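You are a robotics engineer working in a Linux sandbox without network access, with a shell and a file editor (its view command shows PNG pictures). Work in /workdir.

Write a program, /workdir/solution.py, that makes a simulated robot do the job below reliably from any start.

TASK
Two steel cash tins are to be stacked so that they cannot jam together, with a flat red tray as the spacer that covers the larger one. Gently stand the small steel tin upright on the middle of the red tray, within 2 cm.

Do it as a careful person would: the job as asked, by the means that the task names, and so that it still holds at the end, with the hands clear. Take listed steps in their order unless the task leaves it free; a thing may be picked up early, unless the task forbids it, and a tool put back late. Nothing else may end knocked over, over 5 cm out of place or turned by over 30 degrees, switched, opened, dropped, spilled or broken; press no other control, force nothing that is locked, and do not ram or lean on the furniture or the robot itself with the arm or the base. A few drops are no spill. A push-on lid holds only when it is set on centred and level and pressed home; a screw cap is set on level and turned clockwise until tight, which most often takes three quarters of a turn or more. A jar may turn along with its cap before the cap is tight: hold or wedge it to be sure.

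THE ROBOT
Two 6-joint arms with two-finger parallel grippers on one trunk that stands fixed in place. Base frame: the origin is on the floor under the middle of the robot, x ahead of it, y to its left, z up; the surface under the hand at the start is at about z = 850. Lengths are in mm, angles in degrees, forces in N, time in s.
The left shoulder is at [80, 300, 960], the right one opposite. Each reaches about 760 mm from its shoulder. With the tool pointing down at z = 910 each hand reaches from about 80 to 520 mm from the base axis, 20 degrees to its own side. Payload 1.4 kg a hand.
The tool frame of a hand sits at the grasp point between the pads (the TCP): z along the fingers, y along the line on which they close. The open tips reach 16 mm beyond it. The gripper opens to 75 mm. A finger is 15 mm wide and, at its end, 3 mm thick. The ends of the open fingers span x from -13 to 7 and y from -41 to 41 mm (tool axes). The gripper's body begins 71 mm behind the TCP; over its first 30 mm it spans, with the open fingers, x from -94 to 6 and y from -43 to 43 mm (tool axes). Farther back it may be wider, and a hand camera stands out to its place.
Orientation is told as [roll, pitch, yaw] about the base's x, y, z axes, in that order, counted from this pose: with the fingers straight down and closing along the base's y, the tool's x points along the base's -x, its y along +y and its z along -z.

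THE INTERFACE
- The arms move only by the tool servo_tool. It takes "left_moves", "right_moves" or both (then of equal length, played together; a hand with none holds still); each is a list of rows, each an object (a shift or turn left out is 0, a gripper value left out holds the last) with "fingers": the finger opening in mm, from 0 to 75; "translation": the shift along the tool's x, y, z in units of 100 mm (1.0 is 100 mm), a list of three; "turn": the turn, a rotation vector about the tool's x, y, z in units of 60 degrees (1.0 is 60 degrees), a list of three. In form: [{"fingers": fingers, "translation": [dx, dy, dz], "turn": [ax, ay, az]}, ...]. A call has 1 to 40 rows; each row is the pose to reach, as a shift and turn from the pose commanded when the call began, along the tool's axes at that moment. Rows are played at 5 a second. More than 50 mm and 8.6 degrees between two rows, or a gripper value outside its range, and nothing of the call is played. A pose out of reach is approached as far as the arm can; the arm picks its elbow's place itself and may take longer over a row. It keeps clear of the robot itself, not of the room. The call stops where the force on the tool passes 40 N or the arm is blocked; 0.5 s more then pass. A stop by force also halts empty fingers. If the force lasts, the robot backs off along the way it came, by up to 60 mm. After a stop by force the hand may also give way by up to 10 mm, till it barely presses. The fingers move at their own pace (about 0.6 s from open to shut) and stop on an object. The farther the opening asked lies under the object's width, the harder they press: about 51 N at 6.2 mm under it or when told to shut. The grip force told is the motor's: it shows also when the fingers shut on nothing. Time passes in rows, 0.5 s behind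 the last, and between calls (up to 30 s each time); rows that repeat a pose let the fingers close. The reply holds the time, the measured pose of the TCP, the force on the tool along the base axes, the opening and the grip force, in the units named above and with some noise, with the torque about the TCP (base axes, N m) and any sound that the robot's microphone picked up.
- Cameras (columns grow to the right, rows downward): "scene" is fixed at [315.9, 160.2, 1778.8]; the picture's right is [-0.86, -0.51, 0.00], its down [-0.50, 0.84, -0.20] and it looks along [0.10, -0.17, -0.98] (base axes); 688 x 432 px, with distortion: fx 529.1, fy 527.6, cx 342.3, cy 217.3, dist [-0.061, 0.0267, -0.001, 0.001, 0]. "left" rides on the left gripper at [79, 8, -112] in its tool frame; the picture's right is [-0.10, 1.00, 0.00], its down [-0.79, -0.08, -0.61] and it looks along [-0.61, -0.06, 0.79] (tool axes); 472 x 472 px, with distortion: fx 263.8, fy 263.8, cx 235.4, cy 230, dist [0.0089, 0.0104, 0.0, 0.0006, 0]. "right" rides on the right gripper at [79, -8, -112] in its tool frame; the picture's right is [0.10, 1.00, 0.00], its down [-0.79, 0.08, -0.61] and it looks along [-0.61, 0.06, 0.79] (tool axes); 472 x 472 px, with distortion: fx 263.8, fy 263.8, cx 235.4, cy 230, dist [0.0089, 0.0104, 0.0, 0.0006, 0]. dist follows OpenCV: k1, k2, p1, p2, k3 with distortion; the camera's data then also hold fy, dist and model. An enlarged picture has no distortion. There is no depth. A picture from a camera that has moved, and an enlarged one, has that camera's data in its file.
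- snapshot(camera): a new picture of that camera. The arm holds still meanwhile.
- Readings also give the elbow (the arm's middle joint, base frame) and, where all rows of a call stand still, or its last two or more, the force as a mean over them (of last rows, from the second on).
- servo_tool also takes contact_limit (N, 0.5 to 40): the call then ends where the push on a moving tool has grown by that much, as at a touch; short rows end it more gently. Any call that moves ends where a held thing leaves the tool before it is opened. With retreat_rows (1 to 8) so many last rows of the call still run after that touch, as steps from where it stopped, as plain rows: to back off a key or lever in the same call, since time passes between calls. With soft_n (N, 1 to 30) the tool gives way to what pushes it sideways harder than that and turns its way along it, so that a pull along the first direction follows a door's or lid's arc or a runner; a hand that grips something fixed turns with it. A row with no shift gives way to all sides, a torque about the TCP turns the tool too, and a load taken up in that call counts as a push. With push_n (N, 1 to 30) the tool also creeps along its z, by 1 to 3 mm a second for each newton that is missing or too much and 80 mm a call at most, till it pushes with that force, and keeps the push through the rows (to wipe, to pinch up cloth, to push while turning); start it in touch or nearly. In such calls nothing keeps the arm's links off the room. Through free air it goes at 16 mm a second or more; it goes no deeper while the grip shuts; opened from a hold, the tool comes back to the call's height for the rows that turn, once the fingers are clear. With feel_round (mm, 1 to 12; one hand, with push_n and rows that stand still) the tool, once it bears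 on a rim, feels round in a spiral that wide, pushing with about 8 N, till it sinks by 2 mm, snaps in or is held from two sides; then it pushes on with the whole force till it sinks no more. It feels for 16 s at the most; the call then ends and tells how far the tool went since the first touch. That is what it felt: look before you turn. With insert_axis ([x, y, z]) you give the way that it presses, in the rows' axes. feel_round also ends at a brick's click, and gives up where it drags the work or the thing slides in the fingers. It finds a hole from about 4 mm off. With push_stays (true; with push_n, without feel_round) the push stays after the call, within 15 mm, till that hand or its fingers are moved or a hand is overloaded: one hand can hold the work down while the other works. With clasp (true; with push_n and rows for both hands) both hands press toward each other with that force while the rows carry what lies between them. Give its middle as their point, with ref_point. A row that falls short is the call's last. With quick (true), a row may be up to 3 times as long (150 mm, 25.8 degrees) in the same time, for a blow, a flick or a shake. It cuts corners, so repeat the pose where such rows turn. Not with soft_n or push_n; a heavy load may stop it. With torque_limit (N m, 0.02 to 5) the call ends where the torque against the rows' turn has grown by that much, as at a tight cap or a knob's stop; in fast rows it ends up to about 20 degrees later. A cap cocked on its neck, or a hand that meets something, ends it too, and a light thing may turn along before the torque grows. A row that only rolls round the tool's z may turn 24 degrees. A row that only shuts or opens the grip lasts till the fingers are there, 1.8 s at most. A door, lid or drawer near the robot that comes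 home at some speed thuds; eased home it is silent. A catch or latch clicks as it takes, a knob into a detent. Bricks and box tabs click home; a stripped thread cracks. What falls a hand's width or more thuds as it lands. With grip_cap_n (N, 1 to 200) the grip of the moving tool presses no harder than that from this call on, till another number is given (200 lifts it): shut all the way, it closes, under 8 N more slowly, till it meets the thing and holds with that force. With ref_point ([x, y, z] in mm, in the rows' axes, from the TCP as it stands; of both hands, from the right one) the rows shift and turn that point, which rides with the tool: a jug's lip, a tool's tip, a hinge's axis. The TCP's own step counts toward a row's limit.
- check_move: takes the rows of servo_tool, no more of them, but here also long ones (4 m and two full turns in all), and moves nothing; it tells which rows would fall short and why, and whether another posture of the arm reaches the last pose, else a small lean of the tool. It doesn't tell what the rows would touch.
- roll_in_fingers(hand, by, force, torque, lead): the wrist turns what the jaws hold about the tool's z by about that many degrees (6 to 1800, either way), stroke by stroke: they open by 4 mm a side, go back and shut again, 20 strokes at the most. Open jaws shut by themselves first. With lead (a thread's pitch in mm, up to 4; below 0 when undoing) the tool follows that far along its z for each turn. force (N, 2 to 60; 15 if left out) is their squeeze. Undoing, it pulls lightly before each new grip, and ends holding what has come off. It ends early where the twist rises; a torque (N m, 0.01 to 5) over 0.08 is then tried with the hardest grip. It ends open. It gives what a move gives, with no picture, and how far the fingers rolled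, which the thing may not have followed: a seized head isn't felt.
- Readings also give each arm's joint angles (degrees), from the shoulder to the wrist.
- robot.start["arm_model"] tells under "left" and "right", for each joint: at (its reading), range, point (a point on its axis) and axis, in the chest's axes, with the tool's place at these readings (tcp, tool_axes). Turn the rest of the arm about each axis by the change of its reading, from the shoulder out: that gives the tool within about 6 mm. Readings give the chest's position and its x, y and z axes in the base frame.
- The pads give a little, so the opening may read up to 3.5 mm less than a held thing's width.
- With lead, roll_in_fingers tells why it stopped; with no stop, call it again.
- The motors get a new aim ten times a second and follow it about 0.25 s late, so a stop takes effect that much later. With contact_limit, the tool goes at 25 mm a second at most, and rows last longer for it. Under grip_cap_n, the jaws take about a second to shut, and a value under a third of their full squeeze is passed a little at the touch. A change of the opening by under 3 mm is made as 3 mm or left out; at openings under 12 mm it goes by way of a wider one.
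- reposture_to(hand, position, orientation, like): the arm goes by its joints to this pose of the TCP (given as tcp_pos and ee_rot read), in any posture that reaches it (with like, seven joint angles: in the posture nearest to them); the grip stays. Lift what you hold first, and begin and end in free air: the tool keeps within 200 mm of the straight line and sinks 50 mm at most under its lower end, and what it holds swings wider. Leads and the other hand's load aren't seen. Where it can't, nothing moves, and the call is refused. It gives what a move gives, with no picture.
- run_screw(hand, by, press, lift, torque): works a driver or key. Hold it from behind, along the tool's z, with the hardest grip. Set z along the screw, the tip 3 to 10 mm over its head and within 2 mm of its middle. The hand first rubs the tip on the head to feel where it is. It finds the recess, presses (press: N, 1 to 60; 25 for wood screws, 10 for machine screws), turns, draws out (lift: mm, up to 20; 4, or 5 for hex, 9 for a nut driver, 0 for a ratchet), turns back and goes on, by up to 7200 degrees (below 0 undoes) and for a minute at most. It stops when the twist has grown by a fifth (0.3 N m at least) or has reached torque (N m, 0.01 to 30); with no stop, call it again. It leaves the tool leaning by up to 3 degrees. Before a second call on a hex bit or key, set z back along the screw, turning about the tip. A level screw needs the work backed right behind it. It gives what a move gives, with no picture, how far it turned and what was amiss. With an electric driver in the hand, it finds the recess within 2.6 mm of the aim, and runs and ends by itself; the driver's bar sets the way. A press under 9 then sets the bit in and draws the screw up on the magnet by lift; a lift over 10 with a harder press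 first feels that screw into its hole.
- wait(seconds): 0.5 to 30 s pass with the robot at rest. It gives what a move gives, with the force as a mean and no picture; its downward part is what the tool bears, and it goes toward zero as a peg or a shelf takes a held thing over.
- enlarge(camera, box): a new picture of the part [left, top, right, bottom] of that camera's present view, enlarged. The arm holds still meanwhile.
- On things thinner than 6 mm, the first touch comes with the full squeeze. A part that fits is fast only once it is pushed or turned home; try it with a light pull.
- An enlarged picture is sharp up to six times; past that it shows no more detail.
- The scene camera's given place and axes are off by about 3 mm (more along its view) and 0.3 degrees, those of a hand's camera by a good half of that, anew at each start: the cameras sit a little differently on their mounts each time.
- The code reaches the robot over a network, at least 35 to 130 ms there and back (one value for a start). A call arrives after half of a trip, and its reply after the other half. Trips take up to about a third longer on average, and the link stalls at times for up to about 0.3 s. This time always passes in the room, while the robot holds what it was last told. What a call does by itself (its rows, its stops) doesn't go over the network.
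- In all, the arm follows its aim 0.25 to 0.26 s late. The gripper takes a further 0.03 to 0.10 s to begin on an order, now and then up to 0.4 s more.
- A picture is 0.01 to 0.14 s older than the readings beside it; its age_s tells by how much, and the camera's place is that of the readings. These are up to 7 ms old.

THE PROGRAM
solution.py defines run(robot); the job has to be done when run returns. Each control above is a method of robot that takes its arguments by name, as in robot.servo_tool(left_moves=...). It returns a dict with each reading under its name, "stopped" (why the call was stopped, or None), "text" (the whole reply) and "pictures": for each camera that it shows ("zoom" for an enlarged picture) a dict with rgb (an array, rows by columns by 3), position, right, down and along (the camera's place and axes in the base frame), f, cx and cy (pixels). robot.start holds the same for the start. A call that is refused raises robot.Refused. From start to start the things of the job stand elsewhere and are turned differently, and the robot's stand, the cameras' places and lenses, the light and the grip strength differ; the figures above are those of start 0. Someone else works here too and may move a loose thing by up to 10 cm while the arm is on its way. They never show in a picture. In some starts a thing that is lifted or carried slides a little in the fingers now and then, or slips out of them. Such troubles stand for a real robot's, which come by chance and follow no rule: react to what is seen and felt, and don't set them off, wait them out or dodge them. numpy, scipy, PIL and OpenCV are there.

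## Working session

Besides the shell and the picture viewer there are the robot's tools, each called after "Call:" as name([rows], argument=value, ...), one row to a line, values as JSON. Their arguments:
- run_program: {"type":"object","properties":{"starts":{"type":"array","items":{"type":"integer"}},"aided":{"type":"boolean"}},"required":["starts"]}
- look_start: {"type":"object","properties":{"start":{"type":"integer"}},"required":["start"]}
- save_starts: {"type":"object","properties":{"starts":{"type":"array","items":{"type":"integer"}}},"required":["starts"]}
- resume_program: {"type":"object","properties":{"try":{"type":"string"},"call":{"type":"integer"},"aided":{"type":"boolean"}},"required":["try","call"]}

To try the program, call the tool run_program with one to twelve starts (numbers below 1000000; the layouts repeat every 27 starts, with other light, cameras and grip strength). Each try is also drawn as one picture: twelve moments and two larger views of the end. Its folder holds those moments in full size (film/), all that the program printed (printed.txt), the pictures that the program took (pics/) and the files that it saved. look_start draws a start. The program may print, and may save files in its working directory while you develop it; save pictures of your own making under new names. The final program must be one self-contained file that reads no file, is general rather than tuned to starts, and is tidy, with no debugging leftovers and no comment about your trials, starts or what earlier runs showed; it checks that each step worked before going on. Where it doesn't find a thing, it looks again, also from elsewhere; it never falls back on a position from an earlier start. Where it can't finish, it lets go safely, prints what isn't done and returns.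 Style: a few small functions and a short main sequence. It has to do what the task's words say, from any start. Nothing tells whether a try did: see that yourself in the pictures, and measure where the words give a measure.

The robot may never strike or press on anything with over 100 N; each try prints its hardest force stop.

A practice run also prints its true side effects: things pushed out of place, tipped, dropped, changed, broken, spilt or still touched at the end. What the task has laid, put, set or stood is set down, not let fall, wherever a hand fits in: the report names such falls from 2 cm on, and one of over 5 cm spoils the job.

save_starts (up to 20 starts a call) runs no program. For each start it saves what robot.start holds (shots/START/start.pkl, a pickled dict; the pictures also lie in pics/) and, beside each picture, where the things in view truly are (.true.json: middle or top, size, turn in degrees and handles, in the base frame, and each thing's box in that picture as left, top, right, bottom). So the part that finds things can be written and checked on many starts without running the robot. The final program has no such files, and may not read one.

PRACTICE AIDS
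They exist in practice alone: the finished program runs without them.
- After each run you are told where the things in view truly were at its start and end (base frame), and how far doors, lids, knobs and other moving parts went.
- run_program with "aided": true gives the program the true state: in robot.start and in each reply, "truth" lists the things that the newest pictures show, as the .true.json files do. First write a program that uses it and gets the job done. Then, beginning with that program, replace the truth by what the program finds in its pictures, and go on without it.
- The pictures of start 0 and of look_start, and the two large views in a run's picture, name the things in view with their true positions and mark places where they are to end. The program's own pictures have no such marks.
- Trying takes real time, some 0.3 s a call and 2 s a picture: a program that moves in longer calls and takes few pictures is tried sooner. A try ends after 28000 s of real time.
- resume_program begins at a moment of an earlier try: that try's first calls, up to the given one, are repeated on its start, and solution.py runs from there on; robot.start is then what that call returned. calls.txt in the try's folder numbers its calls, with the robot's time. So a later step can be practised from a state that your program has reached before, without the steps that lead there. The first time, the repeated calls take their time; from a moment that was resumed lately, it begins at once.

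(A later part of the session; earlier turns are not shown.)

Call:
run_program(starts=[54009,54010,54011,54012,54013,54014,54015,54016,54017])

```text
start 54009: the program ran to its end; ended at 72 s after 53 calls; force stops 0; side effects: none; picture: runs/031_start54009/film.png
truly, at the start (base frame, mm): cash tin middle [510.0, -140.0, 867.0], turned -90.0 degrees; cash tray middle [550.0, 50.0, 890.0], turned 0.0 degrees; coin middle [526.0, -166.0, 855.0], turned -118.0 degrees; coin middle [526.0, -140.0, 855.0], turned 8.0 degrees; coin middle [526.0, -114.0, 855.0], turned -136.0 degrees; hand vacuum middle [620.0, -409.0, 926.0], turned -85.0 degrees; humidifier dial middle [665.0, 235.0, 900.0], turned to 0.0 degrees (shut 0.0, open 120.0); cash tin middle [550.0, 50.0, 867.0], turned -90.0 degrees; dusters drawer middle [530.0, 86.0, 695.0], slid to 0.0 (shut 0.0, open 336.0); filling jug middle [707.0, 442.0, 920.0], turned 110.0 degrees; humidifier middle [770.0, 270.0, 945.0], turned -90.0 degrees; kitchen scale tare button middle [714.0, -55.0, 869.0], slid to -0.0 (shut 0.0, open 2.0); humidifier lid middle [763.0, 270.0, 1048.0], turned to -0.0 degrees (shut 0.0, open 100.0)
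truly, at the end (base frame, mm): cash tin middle [552.0, 51.0, 905.0], turned -90.0 degrees; cash tray middle [550.0, 50.0, 890.0], turned 0.0 degrees; humidifier dial middle [665.0, 235.0, 900.0], turned to 0.0 degrees (shut 0.0, open 120.0); coin middle [568.0, 77.0, 893.0], turned -136.0 degrees; cash tin middle [550.0, 50.0, 867.0], turned -90.0 degrees; coin middle [568.0, 51.0, 893.0], turned 7.0 degrees; dusters drawer middle [530.0, 86.0, 695.0], slid to 0.0 (shut 0.0, open 336.0); coin middle [568.0, 25.0, 893.0], turned -119.0 degrees; filling jug middle [707.0, 442.0, 920.0], turned 110.0 degrees; hand vacuum middle [620.0, -409.0, 926.0], turned -85.0 degrees; hand vacuum power button middle [627.0, -489.0, 1002.0], slid to -0.0 (shut 0.0, open 2.0); humidifier middle [770.0, 270.0, 945.0], turned -90.0 degrees; humidifier lid middle [763.0, 270.0, 1048.0], turned to -0.0 degrees (shut 0.0, open 100.0)
truly, parts that move: humidifier dial turns from 0 (shut) to 120 (open) degrees: 0 at the start, 0 to 0 on the way, 0 at the end; dusters drawer slides from 0 (shut) to 336 (open) mm: 0 at the start, 0 to 0 on the way, 0 at the end; kitchen scale tare button slides from 0 (shut) to 2 (open) mm: -0 at the start, -0 to -0 on the way, -0 at the end; humidifier lid turns from 0 (shut) to 100 (open) degrees: -0 at the start, -0 to -0 on the way, -0 at the end; bin bags drawer slides from 0 (shut) to 336 (open) mm: 0 at the start, 0 to 0 on the way, 0 at the end; hand vacuum power button slides from 0 (shut) to 2 (open) mm: -0 at the start, -0 to -0 on the way, -0 at the end
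Done: the tin stands on the middle of the tray.

start 54010: the program ran to its end; ended at 70 s after 55 calls; force stops 0; side effects: none; picture: runs/031_start54010/film.png
truly, at the start (base frame, mm): cash tin middle [510.0, -40.0, 867.0], turned -90.0 degrees; cash tray middle [550.0, 150.0, 890.0], turned 0.0 degrees; cash tin middle [550.0, 150.0, 867.0], turned -90.0 degrees; hand vacuum middle [620.0, -309.0, 926.0], turned -85.0 degrees; dusters drawer middle [530.0, 186.0, 695.0], slid to 0.0 (shut 0.0, open 336.0); coin middle [526.0, -66.0, 855.0], turned -118.0 degrees; humidifier dial middle [665.0, 335.0, 900.0], turned to 0.0 degrees (shut 0.0, open 120.0); coin middle [526.0, -40.0, 855.0], turned 8.0 degrees; coin middle [526.0, -14.0, 855.0], turned -136.0 degrees; humidifier middle [770.0, 370.0, 945.0], turned -90.0 degrees; filling jug middle [707.0, 542.0, 920.0], turned 110.0 degrees; kitchen scale tare button middle [714.0, 45.0, 869.0], slid to -0.0 (shut 0.0, open 2.0); humidifier lid middle [763.0, 370.0, 1048.0], turned to -0.0 degrees (shut 0.0, open 100.0); bin bags drawer middle [530.0, 186.0, 515.0], slid to 0.0 (shut 0.0, open 336.0); cleaners cupboard door middle [406.0, -319.0, 448.0], turned to 0.0 degrees (shut 0.0, open 100.0); kitchen scale middle [800.0, 100.0, 859.0], turned -90.0 degrees
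truly, at the end (base frame, mm): cash tin middle [550.0, 150.0, 905.0], turned -90.0 degrees; cash tray middle [550.0, 150.0, 890.0], turned 0.0 degrees; hand vacuum middle [620.0, -309.0, 926.0], turned -85.0 degrees; coin middle [565.0, 176.0, 893.0], turned -137.0 degrees; coin middle [564.0, 150.0, 893.0], turned 7.0 degrees; cash tin middle [550.0, 150.0, 867.0], turned -90.0 degrees; coin middle [565.0, 124.0, 893.0], turned -119.0 degrees; humidifier dial middle [665.0, 335.0, 900.0], turned to 0.0 degrees (shut 0.0, open 120.0); dusters drawer middle [530.0, 186.0, 695.0], slid to 0.0 (shut 0.0, open 336.0); cleaners cupboard door middle [406.0, -319.0, 448.0], turned to 0.0 degrees (shut 0.0, open 100.0)
truly, parts that move: dusters drawer slides from 0 (shut) to 336 (open) mm: 0 at the start, 0 to 0 on the way, 0 at the end; humidifier dial turns from 0 (shut) to 120 (open) degrees: 0 at the start, 0 to 0 on the way, 0 at the end; kitchen scale tare button slides from 0 (shut) to 2 (open) mm: -0 at the start, -0 to -0 on the way, -0 at the end; humidifier lid turns from 0 (shut) to 100 (open) degrees: -0 at the start, -0 to -0 on the way, -0 at the end; bin bags drawer slides from 0 (shut) to 336 (open) mm: 0 at the start, 0 to 0 on the way, 0 at the end; cleaners cupboard door turns from 0 (shut) to 100 (open) degrees: 0 at the start, 0 to 0 on the way, 0 at the end
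Done: the tin stands on the middle of the tray.

start 54011: the program ran to its end; ended at 61 s after 47 calls; force stops 0; side effects: none; picture: runs/031_start54011/film.png
truly, at the start (base frame, mm): cash tin middle [510.0, 10.0, 867.0], turned -90.0 degrees; cash tray middle [550.0, 200.0, 890.0], turned 0.0 degrees; cash tin middle [550.0, 200.0, 867.0], turned -90.0 degrees; hand vacuum middle [620.0, -259.0, 926.0], turned -85.0 degrees; dusters drawer middle [530.0, 236.0, 695.0], slid to 0.0 (shut 0.0, open 336.0); hand vacuum power button middle [627.0, -339.0, 1002.0], slid to -0.0 (shut 0.0, open 2.0); humidifier dial middle [665.0, 385.0, 900.0], turned to 0.0 degrees (shut 0.0, open 120.0); coin middle [526.0, 36.0, 855.0], turned -136.0 degrees; coin middle [526.0, -16.0, 855.0], turned -118.0 degrees; coin middle [526.0, 10.0, 855.0], turned 8.0 degrees; kitchen scale tare button middle [714.0, 95.0, 869.0], slid to -0.0 (shut 0.0, open 2.0); humidifier middle [770.0, 420.0, 945.0], turned -90.0 degrees; bin bags drawer middle [530.0, 236.0, 515.0], slid to 0.0 (shut 0.0, open 336.0); humidifier lid middle [763.0, 420.0, 1048.0], turned to -0.0 degrees (shut 0.0, open 100.0); kitchen scale middle [800.0, 150.0, 859.0], turned -90.0 degrees; filling jug middle [707.0, 592.0, 920.0], turned 110.0 degrees
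truly, at the end (base frame, mm): cash tin middle [553.0, 200.0, 905.0], turned -90.0 degrees; cash tray middle [550.0, 200.0, 890.0], turned 0.0 degrees; hand vacuum middle [620.0, -259.0, 926.0], turned -85.0 degrees; hand vacuum power button middle [627.0, -339.0, 1002.0], slid to -0.0 (shut 0.0, open 2.0); coin middle [569.0, 226.0, 893.0], turned -136.0 degrees; coin middle [569.0, 200.0, 893.0], turned 8.0 degrees; cash tin middle [550.0, 200.0, 867.0], turned -90.0 degrees; coin middle [569.0, 174.0, 893.0], turned -119.0 degrees; humidifier dial middle [665.0, 385.0, 900.0], turned to 0.0 degrees (shut 0.0, open 120.0); dusters drawer middle [530.0, 236.0, 695.0], slid to 0.0 (shut 0.0, open 336.0); cleaners cupboard door middle [406.0, -269.0, 448.0], turned to 0.0 degrees (shut 0.0, open 100.0)
truly, parts that move: dusters drawer slides from 0 (shut) to 336 (open) mm: 0 at the start, 0 to 0 on the way, 0 at the end; hand vacuum power button slides from 0 (shut) to 2 (open) mm: -0 at the start, -0 to -0 on the way, -0 at the end; humidifier dial turns from 0 (shut) to 120 (open) degrees: 0 at the start, 0 to 0 on the way, 0 at the end; kitchen scale tare button slides from 0 (shut) to 2 (open) mm: -0 at the start, -0 to -0 on the way, -0 at the end; bin bags drawer slides from 0 (shut) to 336 (open) mm: 0 at the start, 0 to 0 on the way, 0 at the end; humidifier lid turns from 0 (shut) to 100 (open) degrees: -0 at the start, -0 to -0 on the way, -0 at the end; cleaners cupboard door turns from 0 (shut) to 100 (open) degrees: 0 at the start, 0 to 0 on the way, 0 at the end
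Done: the tin stands on the middle of the tray.

start 54012: the program ran to its end; ended at 60 s after 44 calls; force stops 0; side effects: none; picture: runs/031_start54012/film.png
truly, at the start (base frame, mm): cash tin middle [510.0, -40.0, 867.0], turned -90.0 degrees; cash tray middle [550.0, 150.0, 890.0], turned 0.0 degrees; cash tin middle [550.0, 150.0, 867.0], turned -90.0 degrees; hand vacuum middle [620.0, -309.0, 926.0], turned -85.0 degrees; dusters drawer middle [530.0, 186.0, 695.0], slid to 0.0 (shut 0.0, open 336.0); coin middle [526.0, -66.0, 855.0], turned -118.0 degrees; humidifier dial middle [665.0, 335.0, 900.0], turned to 0.0 degrees (shut 0.0, open 120.0); hand vacuum power button middle [627.0, -389.0, 1002.0], slid to -0.0 (shut 0.0, open 2.0); coin middle [526.0, -40.0, 855.0], turned 8.0 degrees; coin middle [526.0, -14.0, 855.0], turned -136.0 degrees; humidifier middle [770.0, 370.0, 945.0], turned -90.0 degrees; filling jug middle [707.0, 542.0, 920.0], turned 110.0 degrees; humidifier lid middle [763.0, 370.0, 1048.0], turned to -0.0 degrees (shut 0.0, open 100.0); kitchen scale tare button middle [714.0, 45.0, 869.0], slid to -0.0 (shut 0.0, open 2.0); bin bags drawer middle [530.0, 186.0, 515.0], slid to 0.0 (shut 0.0, open 336.0); cleaners cupboard door middle [406.0, -319.0, 448.0], turned to 0.0 degrees (shut 0.0, open 100.0)
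truly, at the end (base frame, mm): cash tin middle [553.0, 150.0, 905.0], turned -91.0 degrees; cash tray middle [550.0, 150.0, 890.0], turned 0.0 degrees; hand vacuum middle [620.0, -309.0, 926.0], turned -85.0 degrees; hand vacuum power button middle [627.0, -389.0, 1002.0], slid to -0.0 (shut 0.0, open 2.0); coin middle [569.0, 174.0, 893.0], turned -136.0 degrees; coin middle [568.0, 140.0, 893.0], turned 0.0 degrees; coin middle [570.0, 122.0, 894.0], turned -113.0 degrees; humidifier dial middle [665.0, 335.0, 900.0], turned to 0.0 degrees (shut 0.0, open 120.0); dusters drawer middle [530.0, 186.0, 695.0], slid to 0.0 (shut 0.0, open 336.0); cleaners cupboard door middle [406.0, -319.0, 448.0], turned to 0.0 degrees (shut 0.0, open 100.0)
truly, parts that move: dusters drawer slides from 0 (shut) to 336 (open) mm: 0 at the start, 0 to 0 on the way, 0 at the end; humidifier dial turns from 0 (shut) to 120 (open) degrees: 0 at the start, 0 to 0 on the way, 0 at the end; hand vacuum power button slides from 0 (shut) to 2 (open) mm: -0 at the start, -0 to -0 on the way, -0 at the end; humidifier lid turns from 0 (shut) to 100 (open) degrees: -0 at the start, -0 to -0 on the way, -0 at the end; kitchen scale tare button slides from 0 (shut) to 2 (open) mm: -0 at the start, -0 to -0 on the way, -0 at the end; bin bags drawer slides from 0 (shut) to 336 (open) mm: 0 at the start, 0 to 0 on the way, 0 at the end; cleaners cupboard door turns from 0 (shut) to 100 (open) degrees: 0 at the start, 0 to 0 on the way, 0 at the end
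Done: the tin stands on the middle of the tray.

start 54013: the program ran to its end; ended at 75 s after 60 calls; force stops 0; side effects: none; picture: runs/031_start54013/film.png
truly, at the start (base frame, mm): cash tin middle [460.0, 10.0, 867.0], turned -90.0 degrees; cash tray middle [500.0, 200.0, 890.0], turned 0.0 degrees; hand vacuum middle [570.0, -259.0, 926.0], turned -85.0 degrees; cash tin middle [500.0, 200.0, 867.0], turned -90.0 degrees; dusters drawer middle [480.0, 236.0, 695.0], slid to 0.0 (shut 0.0, open 336.0); coin middle [476.0, -16.0, 855.0], turned -118.0 degrees; coin middle [476.0, 36.0, 855.0], turned -136.0 degrees; humidifier dial middle [615.0, 385.0, 900.0], turned to 0.0 degrees (shut 0.0, open 120.0); coin middle [476.0, 10.0, 855.0], turned 8.0 degrees; kitchen scale tare button middle [664.0, 95.0, 869.0], slid to -0.0 (shut 0.0, open 2.0); bin bags drawer middle [480.0, 236.0, 515.0], slid to 0.0 (shut 0.0, open 336.0); humidifier middle [720.0, 420.0, 945.0], turned -90.0 degrees; cleaners cupboard door middle [356.0, -269.0, 448.0], turned to 0.0 degrees (shut 0.0, open 100.0); room shampoo bottle middle [830.0, -200.0, 924.0], turned -90.0 degrees
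truly, at the end (base frame, mm): cash tin middle [501.0, 200.0, 905.0], turned -91.0 degrees; cash tray middle [500.0, 200.0, 890.0], turned 0.0 degrees; hand vacuum middle [570.0, -259.0, 926.0], turned -85.0 degrees; coin middle [516.0, 223.0, 893.0], turned -137.0 degrees; coin middle [493.0, 173.0, 894.0], turned -155.0 degrees; cash tin middle [500.0, 200.0, 867.0], turned -90.0 degrees; coin middle [509.0, 179.0, 893.0], turned -19.0 degrees; humidifier dial middle [615.0, 385.0, 900.0], turned to 0.0 degrees (shut 0.0, open 120.0); dusters drawer middle [480.0, 236.0, 695.0], slid to 0.0 (shut 0.0, open 336.0); humidifier lid middle [713.0, 420.0, 1048.0], turned to -0.0 degrees (shut 0.0, open 100.0); humidifier middle [720.0, 420.0, 945.0], turned -90.0 degrees; kitchen scale tare button middle [664.0, 95.0, 869.0], slid to -0.0 (shut 0.0, open 2.0); cleaners cupboard door middle [356.0, -269.0, 448.0], turned to 0.0 degrees (shut 0.0, open 100.0); room shampoo bottle middle [830.0, -200.0, 924.0], turned -90.0 degrees; filling jug middle [657.0, 592.0, 920.0], turned 110.0 degrees
truly, parts that move: dusters drawer slides from 0 (shut) to 336 (open) mm: 0 at the start, 0 to 0 on the way, 0 at the end; humidifier dial turns from 0 (shut) to 120 (open) degrees: 0 at the start, 0 to 0 on the way, 0 at the end; kitchen scale tare button slides from 0 (shut) to 2 (open) mm: -0 at the start, -0 to -0 on the way, -0 at the end; bin bags drawer slides from 0 (shut) to 336 (open) mm: 0 at the start, 0 to 0 on the way, 0 at the end; cleaners cupboard door turns from 0 (shut) to 100 (open) degrees: 0 at the start, 0 to 0 on the way, 0 at the end; humidifier lid turns from 0 (shut) to 100 (open) degrees: -0 at the start, -0 to -0 on the way, -0 at the end
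Done: the tin stands on the middle of the tray.

start 54014: the program ran to its end; ended at 64 s after 50 calls; force stops 0; side effects: none; picture: runs/031_start54014/film.png
truly, at the start (base frame, mm): cash tin middle [460.0, -40.0, 867.0], turned -90.0 degrees; cash tray middle [500.0, 150.0, 890.0], turned 0.0 degrees; cash tin middle [500.0, 150.0, 867.0], turned -90.0 degrees; hand vacuum middle [570.0, -309.0, 926.0], turned -85.0 degrees; humidifier dial middle [615.0, 335.0, 900.0], turned to 0.0 degrees (shut 0.0, open 120.0); hand vacuum power button middle [577.0, -389.0, 1002.0], slid to -0.0 (shut 0.0, open 2.0); dusters drawer middle [480.0, 186.0, 695.0], slid to 0.0 (shut 0.0, open 336.0); coin middle [476.0, -66.0, 855.0], turned -118.0 degrees; coin middle [476.0, -40.0, 855.0], turned 8.0 degrees; coin middle [476.0, -14.0, 855.0], turned -136.0 degrees; humidifier middle [720.0, 370.0, 945.0], turned -90.0 degrees; humidifier lid middle [713.0, 370.0, 1048.0], turned to -0.0 degrees (shut 0.0, open 100.0); filling jug middle [657.0, 542.0, 920.0], turned 110.0 degrees; kitchen scale tare button middle [664.0, 45.0, 869.0], slid to -0.0 (shut 0.0, open 2.0); bin bags drawer middle [480.0, 186.0, 515.0], slid to 0.0 (shut 0.0, open 336.0); kitchen scale middle [750.0, 100.0, 859.0], turned -90.0 degrees
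truly, at the end (base frame, mm): cash tin middle [504.0, 150.0, 905.0], turned -91.0 degrees; cash tray middle [500.0, 150.0, 890.0], turned 0.0 degrees; hand vacuum middle [570.0, -309.0, 926.0], turned -85.0 degrees; hand vacuum power button middle [577.0, -389.0, 1002.0], slid to -0.0 (shut 0.0, open 2.0); coin middle [519.0, 177.0, 893.0], turned -136.0 degrees; coin middle [520.0, 150.0, 893.0], turned 7.0 degrees; cash tin middle [500.0, 150.0, 867.0], turned -90.0 degrees; coin middle [519.0, 123.0, 893.0], turned -119.0 degrees; humidifier dial middle [615.0, 335.0, 900.0], turned to 0.0 degrees (shut 0.0, open 120.0); dusters drawer middle [480.0, 186.0, 695.0], slid to 0.0 (shut 0.0, open 336.0); humidifier lid middle [713.0, 370.0, 1048.0], turned to -0.0 degrees (shut 0.0, open 100.0); filling jug middle [657.0, 542.0, 920.0], turned 110.0 degrees; humidifier middle [720.0, 370.0, 945.0], turned -90.0 degrees; cleaners cupboard door middle [356.0, -319.0, 448.0], turned to 0.0 degrees (shut 0.0, open 100.0); room shampoo bottle middle [830.0, -250.0, 924.0], turned -90.0 degrees; kitchen scale tare button middle [664.0, 45.0, 869.0], slid to -0.0 (shut 0.0, open 2.0)
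truly, parts that move: humidifier dial turns from 0 (shut) to 120 (open) degrees: 0 at the start, 0 to 0 on the way, 0 at the end; hand vacuum power button slides from 0 (shut) to 2 (open) mm: -0 at the start, -0 to -0 on the way, -0 at the end; dusters drawer slides from 0 (shut) to 336 (open) mm: 0 at the start, 0 to 0 on the way, 0 at the end; humidifier lid turns from 0 (shut) to 100 (open) degrees: -0 at the start, -0 to -0 on the way, -0 at the end; kitchen scale tare button slides from 0 (shut) to 2 (open) mm: -0 at the start, -0 to -0 on the way, -0 at the end; bin bags drawer slides from 0 (shut) to 336 (open) mm: 0 at the start, 0 to 0 on the way, 0 at the end; cleaners cupboard door turns from 0 (shut) to 100 (open) degrees: 0 at the start, 0 to 0 on the way, 0 at the end
Done: the tin stands on the middle of the tray.

start 54015: the program ran to its end; ended at 55 s after 40 calls; force stops 0; side effects: none; picture: runs/031_start54015/film.png
truly, at the start (base frame, mm): cash tin middle [460.0, -90.0, 867.0], turned -90.0 degrees; cash tray middle [500.0, 100.0, 890.0], turned 0.0 degrees; hand vacuum middle [570.0, -359.0, 926.0], turned -85.0 degrees; coin middle [476.0, -116.0, 855.0], turned -118.0 degrees; humidifier dial middle [615.0, 285.0, 900.0], turned to 0.0 degrees (shut 0.0, open 120.0); cash tin middle [500.0, 100.0, 867.0], turned -90.0 degrees; coin middle [476.0, -90.0, 855.0], turned 8.0 degrees; coin middle [476.0, -64.0, 855.0], turned -136.0 degrees; hand vacuum power button middle [577.0, -439.0, 1002.0], slid to -0.0 (shut 0.0, open 2.0); humidifier middle [720.0, 320.0, 945.0], turned -90.0 degrees; filling jug middle [657.0, 492.0, 920.0], turned 110.0 degrees; humidifier lid middle [713.0, 320.0, 1048.0],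 turned to -0.0 degrees (shut 0.0, open 100.0); kitchen scale tare button middle [664.0, -5.0, 869.0], slid to -0.0 (shut 0.0, open 2.0); bin bags drawer middle [480.0, 136.0, 515.0], slid to 0.0 (shut 0.0, open 336.0); room shampoo bottle middle [830.0, -300.0, 924.0], turned -90.0 degrees; kitchen scale middle [750.0, 50.0, 859.0], turned -90.0 degrees
truly, at the end (base frame, mm): cash tin middle [503.0, 99.0, 905.0], turned -90.0 degrees; cash tray middle [500.0, 100.0, 890.0], turned 0.0 degrees; hand vacuum middle [570.0, -359.0, 926.0], turned -85.0 degrees; hand vacuum power button middle [577.0, -439.0, 1002.0], slid to -0.0 (shut 0.0, open 2.0); coin middle [519.0, 125.0, 893.0], turned -136.0 degrees; humidifier dial middle [615.0, 285.0, 900.0], turned to 0.0 degrees (shut 0.0, open 120.0); coin middle [519.0, 99.0, 893.0], turned 8.0 degrees; coin middle [519.0, 73.0, 893.0], turned -119.0 degrees; filling jug middle [657.0, 492.0, 920.0], turned 110.0 degrees; kitchen scale tare button middle [664.0, -5.0, 869.0], slid to -0.0 (shut 0.0, open 2.0); humidifier lid middle [713.0, 320.0, 1048.0], turned to -0.0 degrees (shut 0.0, open 100.0); humidifier middle [720.0, 320.0, 945.0], turned -90.0 degrees; room shampoo bottle middle [830.0, -300.0, 924.0], turned -90.0 degrees; cleaners cupboard door middle [356.0, -369.0, 448.0], turned to 0.0 degrees (shut 0.0, open 100.0); bottle cap middle [830.0, -300.0, 989.0], turned -90.0 degrees
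truly, parts that move: humidifier dial turns from 0 (shut) to 120 (open) degrees: 0 at the start, 0 to 0 on the way, 0 at the end; hand vacuum power button slides from 0 (shut) to 2 (open) mm: -0 at the start, -0 to -0 on the way, -0 at the end; humidifier lid turns from 0 (shut) to 100 (open) degrees: -0 at the start, -0 to -0 on the way, -0 at the end; kitchen scale tare button slides from 0 (shut) to 2 (open) mm: -0 at the start, -0 to -0 on the way, -0 at the end; bin bags drawer slides from 0 (shut) to 336 (open) mm: 0 at the start, 0 to 0 on the way, 0 at the end; cleaners cupboard door turns from 0 (shut) to 100 (open) degrees: 0 at the start, 0 to 0 on the way, 0 at the end
Done: the tin stands on the middle of the tray.

start 54016: the program ran to its end; ended at 64 s after 50 calls; force stops 0; side effects: none; picture: runs/031_start54016/film.png
truly, at the start (base frame, mm): cash tin middle [460.0, -190.0, 867.0], turned -90.0 degrees; cash tray middle [500.0, 0.0, 890.0], turned 0.0 degrees; coin middle [476.0, -216.0, 855.0], turned -118.0 degrees; coin middle [476.0, -190.0, 855.0], turned 8.0 degrees; coin middle [476.0, -164.0, 855.0], turned -136.0 degrees; hand vacuum middle [570.0, -459.0, 926.0], turned -85.0 degrees; filling jug middle [657.0, 392.0, 920.0], turned 110.0 degrees; hand vacuum power button middle [577.0, -539.0, 1002.0], slid to -0.0 (shut 0.0, open 2.0); cash tin middle [500.0, 0.0, 867.0], turned -90.0 degrees; kitchen scale tare button middle [664.0, -105.0, 869.0], slid to -0.0 (shut 0.0, open 2.0); humidifier middle [720.0, 220.0, 945.0], turned -90.0 degrees; kitchen scale middle [750.0, -50.0, 859.0], turned -90.0 degrees; shampoo stock bottle middle [830.0, -280.0, 949.0], turned -90.0 degrees; room shampoo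 bottle middle [830.0, -400.0, 924.0], turned -90.0 degrees
truly, at the end (base frame, mm): cash tin middle [500.0, 1.0, 905.0], turned -90.0 degrees; cash tray middle [500.0, 0.0, 890.0], turned 0.0 degrees; filling jug middle [657.0, 392.0, 920.0], turned 110.0 degrees; coin middle [517.0, 26.0, 893.0], turned -136.0 degrees; cash tin middle [500.0, 0.0, 867.0], turned -90.0 degrees; coin middle [516.0, 0.0, 893.0], turned 7.0 degrees; hand vacuum middle [570.0, -459.0, 926.0], turned -85.0 degrees; humidifier middle [720.0, 220.0, 945.0], turned -90.0 degrees; hand vacuum power button middle [577.0, -539.0, 1002.0], slid to -0.0 (shut 0.0, open 2.0); coin middle [517.0, -26.0, 893.0], turned -119.0 degrees; humidifier lid middle [713.0, 220.0, 1048.0], turned to -0.0 degrees (shut 0.0, open 100.0); kitchen scale tare button middle [664.0, -105.0, 869.0], slid to -0.0 (shut 0.0, open 2.0)
truly, parts that move: hand vacuum power button slides from 0 (shut) to 2 (open) mm: -0 at the start, -0 to -0 on the way, -0 at the end; kitchen scale tare button slides from 0 (shut) to 2 (open) mm: -0 at the start, -0 to -0 on the way, -0 at the end; humidifier lid turns from 0 (shut) to 100 (open) degrees: -0 at the start, -0 to -0 on the way, -0 at the end; humidifier dial turns from 0 (shut) to 120 (open) degrees: 0 at the start, 0 to 0 on the way, 0 at the end
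Done: the tin stands on the middle of the tray.

start 54017: the program ran to its end; ended at 55 s after 41 calls; force stops 0; side effects: none; picture: runs/031_start54017/film.png
truly, at the start (base frame, mm): cash tin middle [460.0, -40.0, 867.0], turned -90.0 degrees; cash tray middle [500.0, 150.0, 890.0], turned 0.0 degrees; hand vacuum middle [570.0, -309.0, 926.0], turned -85.0 degrees; cash tin middle [500.0, 150.0, 867.0], turned -90.0 degrees; humidifier dial middle [615.0, 335.0, 900.0], turned to 0.0 degrees (shut 0.0, open 120.0); hand vacuum power button middle [577.0, -389.0, 1002.0], slid to -0.0 (shut 0.0, open 2.0); coin middle [476.0, -66.0, 855.0], turned -118.0 degrees; coin middle [476.0, -40.0, 855.0], turned 8.0 degrees; coin middle [476.0, -14.0, 855.0], turned -136.0 degrees; humidifier middle [720.0, 370.0, 945.0], turned -90.0 degrees; filling jug middle [657.0, 542.0, 920.0], turned 110.0 degrees; kitchen scale tare button middle [664.0, 45.0, 869.0], slid to -0.0 (shut 0.0, open 2.0); bin bags drawer middle [480.0, 186.0, 515.0], slid to 0.0 (shut 0.0, open 336.0); kitchen scale middle [750.0, 100.0, 859.0], turned -90.0 degrees; room shampoo bottle middle [830.0, -250.0, 924.0], turned -90.0 degrees; cleaners cupboard door middle [356.0, -319.0, 448.0], turned to 0.0 degrees (shut 0.0, open 100.0)
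truly, at the end (base frame, mm): cash tin middle [503.0, 150.0, 905.0], turned -90.0 degrees; cash tray middle [500.0, 150.0, 890.0], turned 0.0 degrees; hand vacuum middle [570.0, -309.0, 926.0], turned -85.0 degrees; hand vacuum power button middle [577.0, -389.0, 1002.0], slid to -0.0 (shut 0.0, open 2.0); coin middle [519.0, 177.0, 893.0], turned -136.0 degrees; coin middle [519.0, 150.0, 893.0], turned 8.0 degrees; cash tin middle [500.0, 150.0, 867.0], turned -90.0 degrees; coin middle [520.0, 124.0, 893.0], turned -118.0 degrees; humidifier dial middle [615.0, 335.0, 900.0], turned to 0.0 degrees (shut 0.0, open 120.0); humidifier lid middle [713.0, 370.0, 1048.0], turned to -0.0 degrees (shut 0.0, open 100.0); humidifier middle [720.0, 370.0, 945.0], turned -90.0 degrees; filling jug middle [657.0, 542.0, 920.0], turned 110.0 degrees; room shampoo bottle middle [830.0, -250.0, 924.0], turned -90.0 degrees; kitchen scale tare button middle [664.0, 45.0, 869.0], slid to -0.0 (shut 0.0, open 2.0); cleaners cupboard door middle [356.0, -319.0, 448.0], turned to 0.0 degrees (shut 0.0, open 100.0); bottle cap middle [830.0, -250.0, 989.0], turned -90.0 degrees
truly, parts that move: humidifier dial turns from 0 (shut) to 120 (open) degrees: 0 at the start, 0 to 0 on the way, 0 at the end; hand vacuum power button slides from 0 (shut) to 2 (open) mm: -0 at the start, -0 to -0 on the way, -0 at the end; kitchen scale tare button slides from 0 (shut) to 2 (open) mm: -0 at the start, -0 to -0 on the way, -0 at the end; bin bags drawer slides from 0 (shut) to 336 (open) mm: 0 at the start, 0 to 0 on the way, 0 at the end; cleaners cupboard door turns from 0 (shut) to 100 (open) degrees: 0 at the start, 0 to 0 on the way, 0 at the end; humidifier lid turns from 0 (shut)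 to 100 (open) degrees: -0 at the start, -0 to -0 on the way, -0 at the end
Done: the tin stands on the middle of the tray.
```

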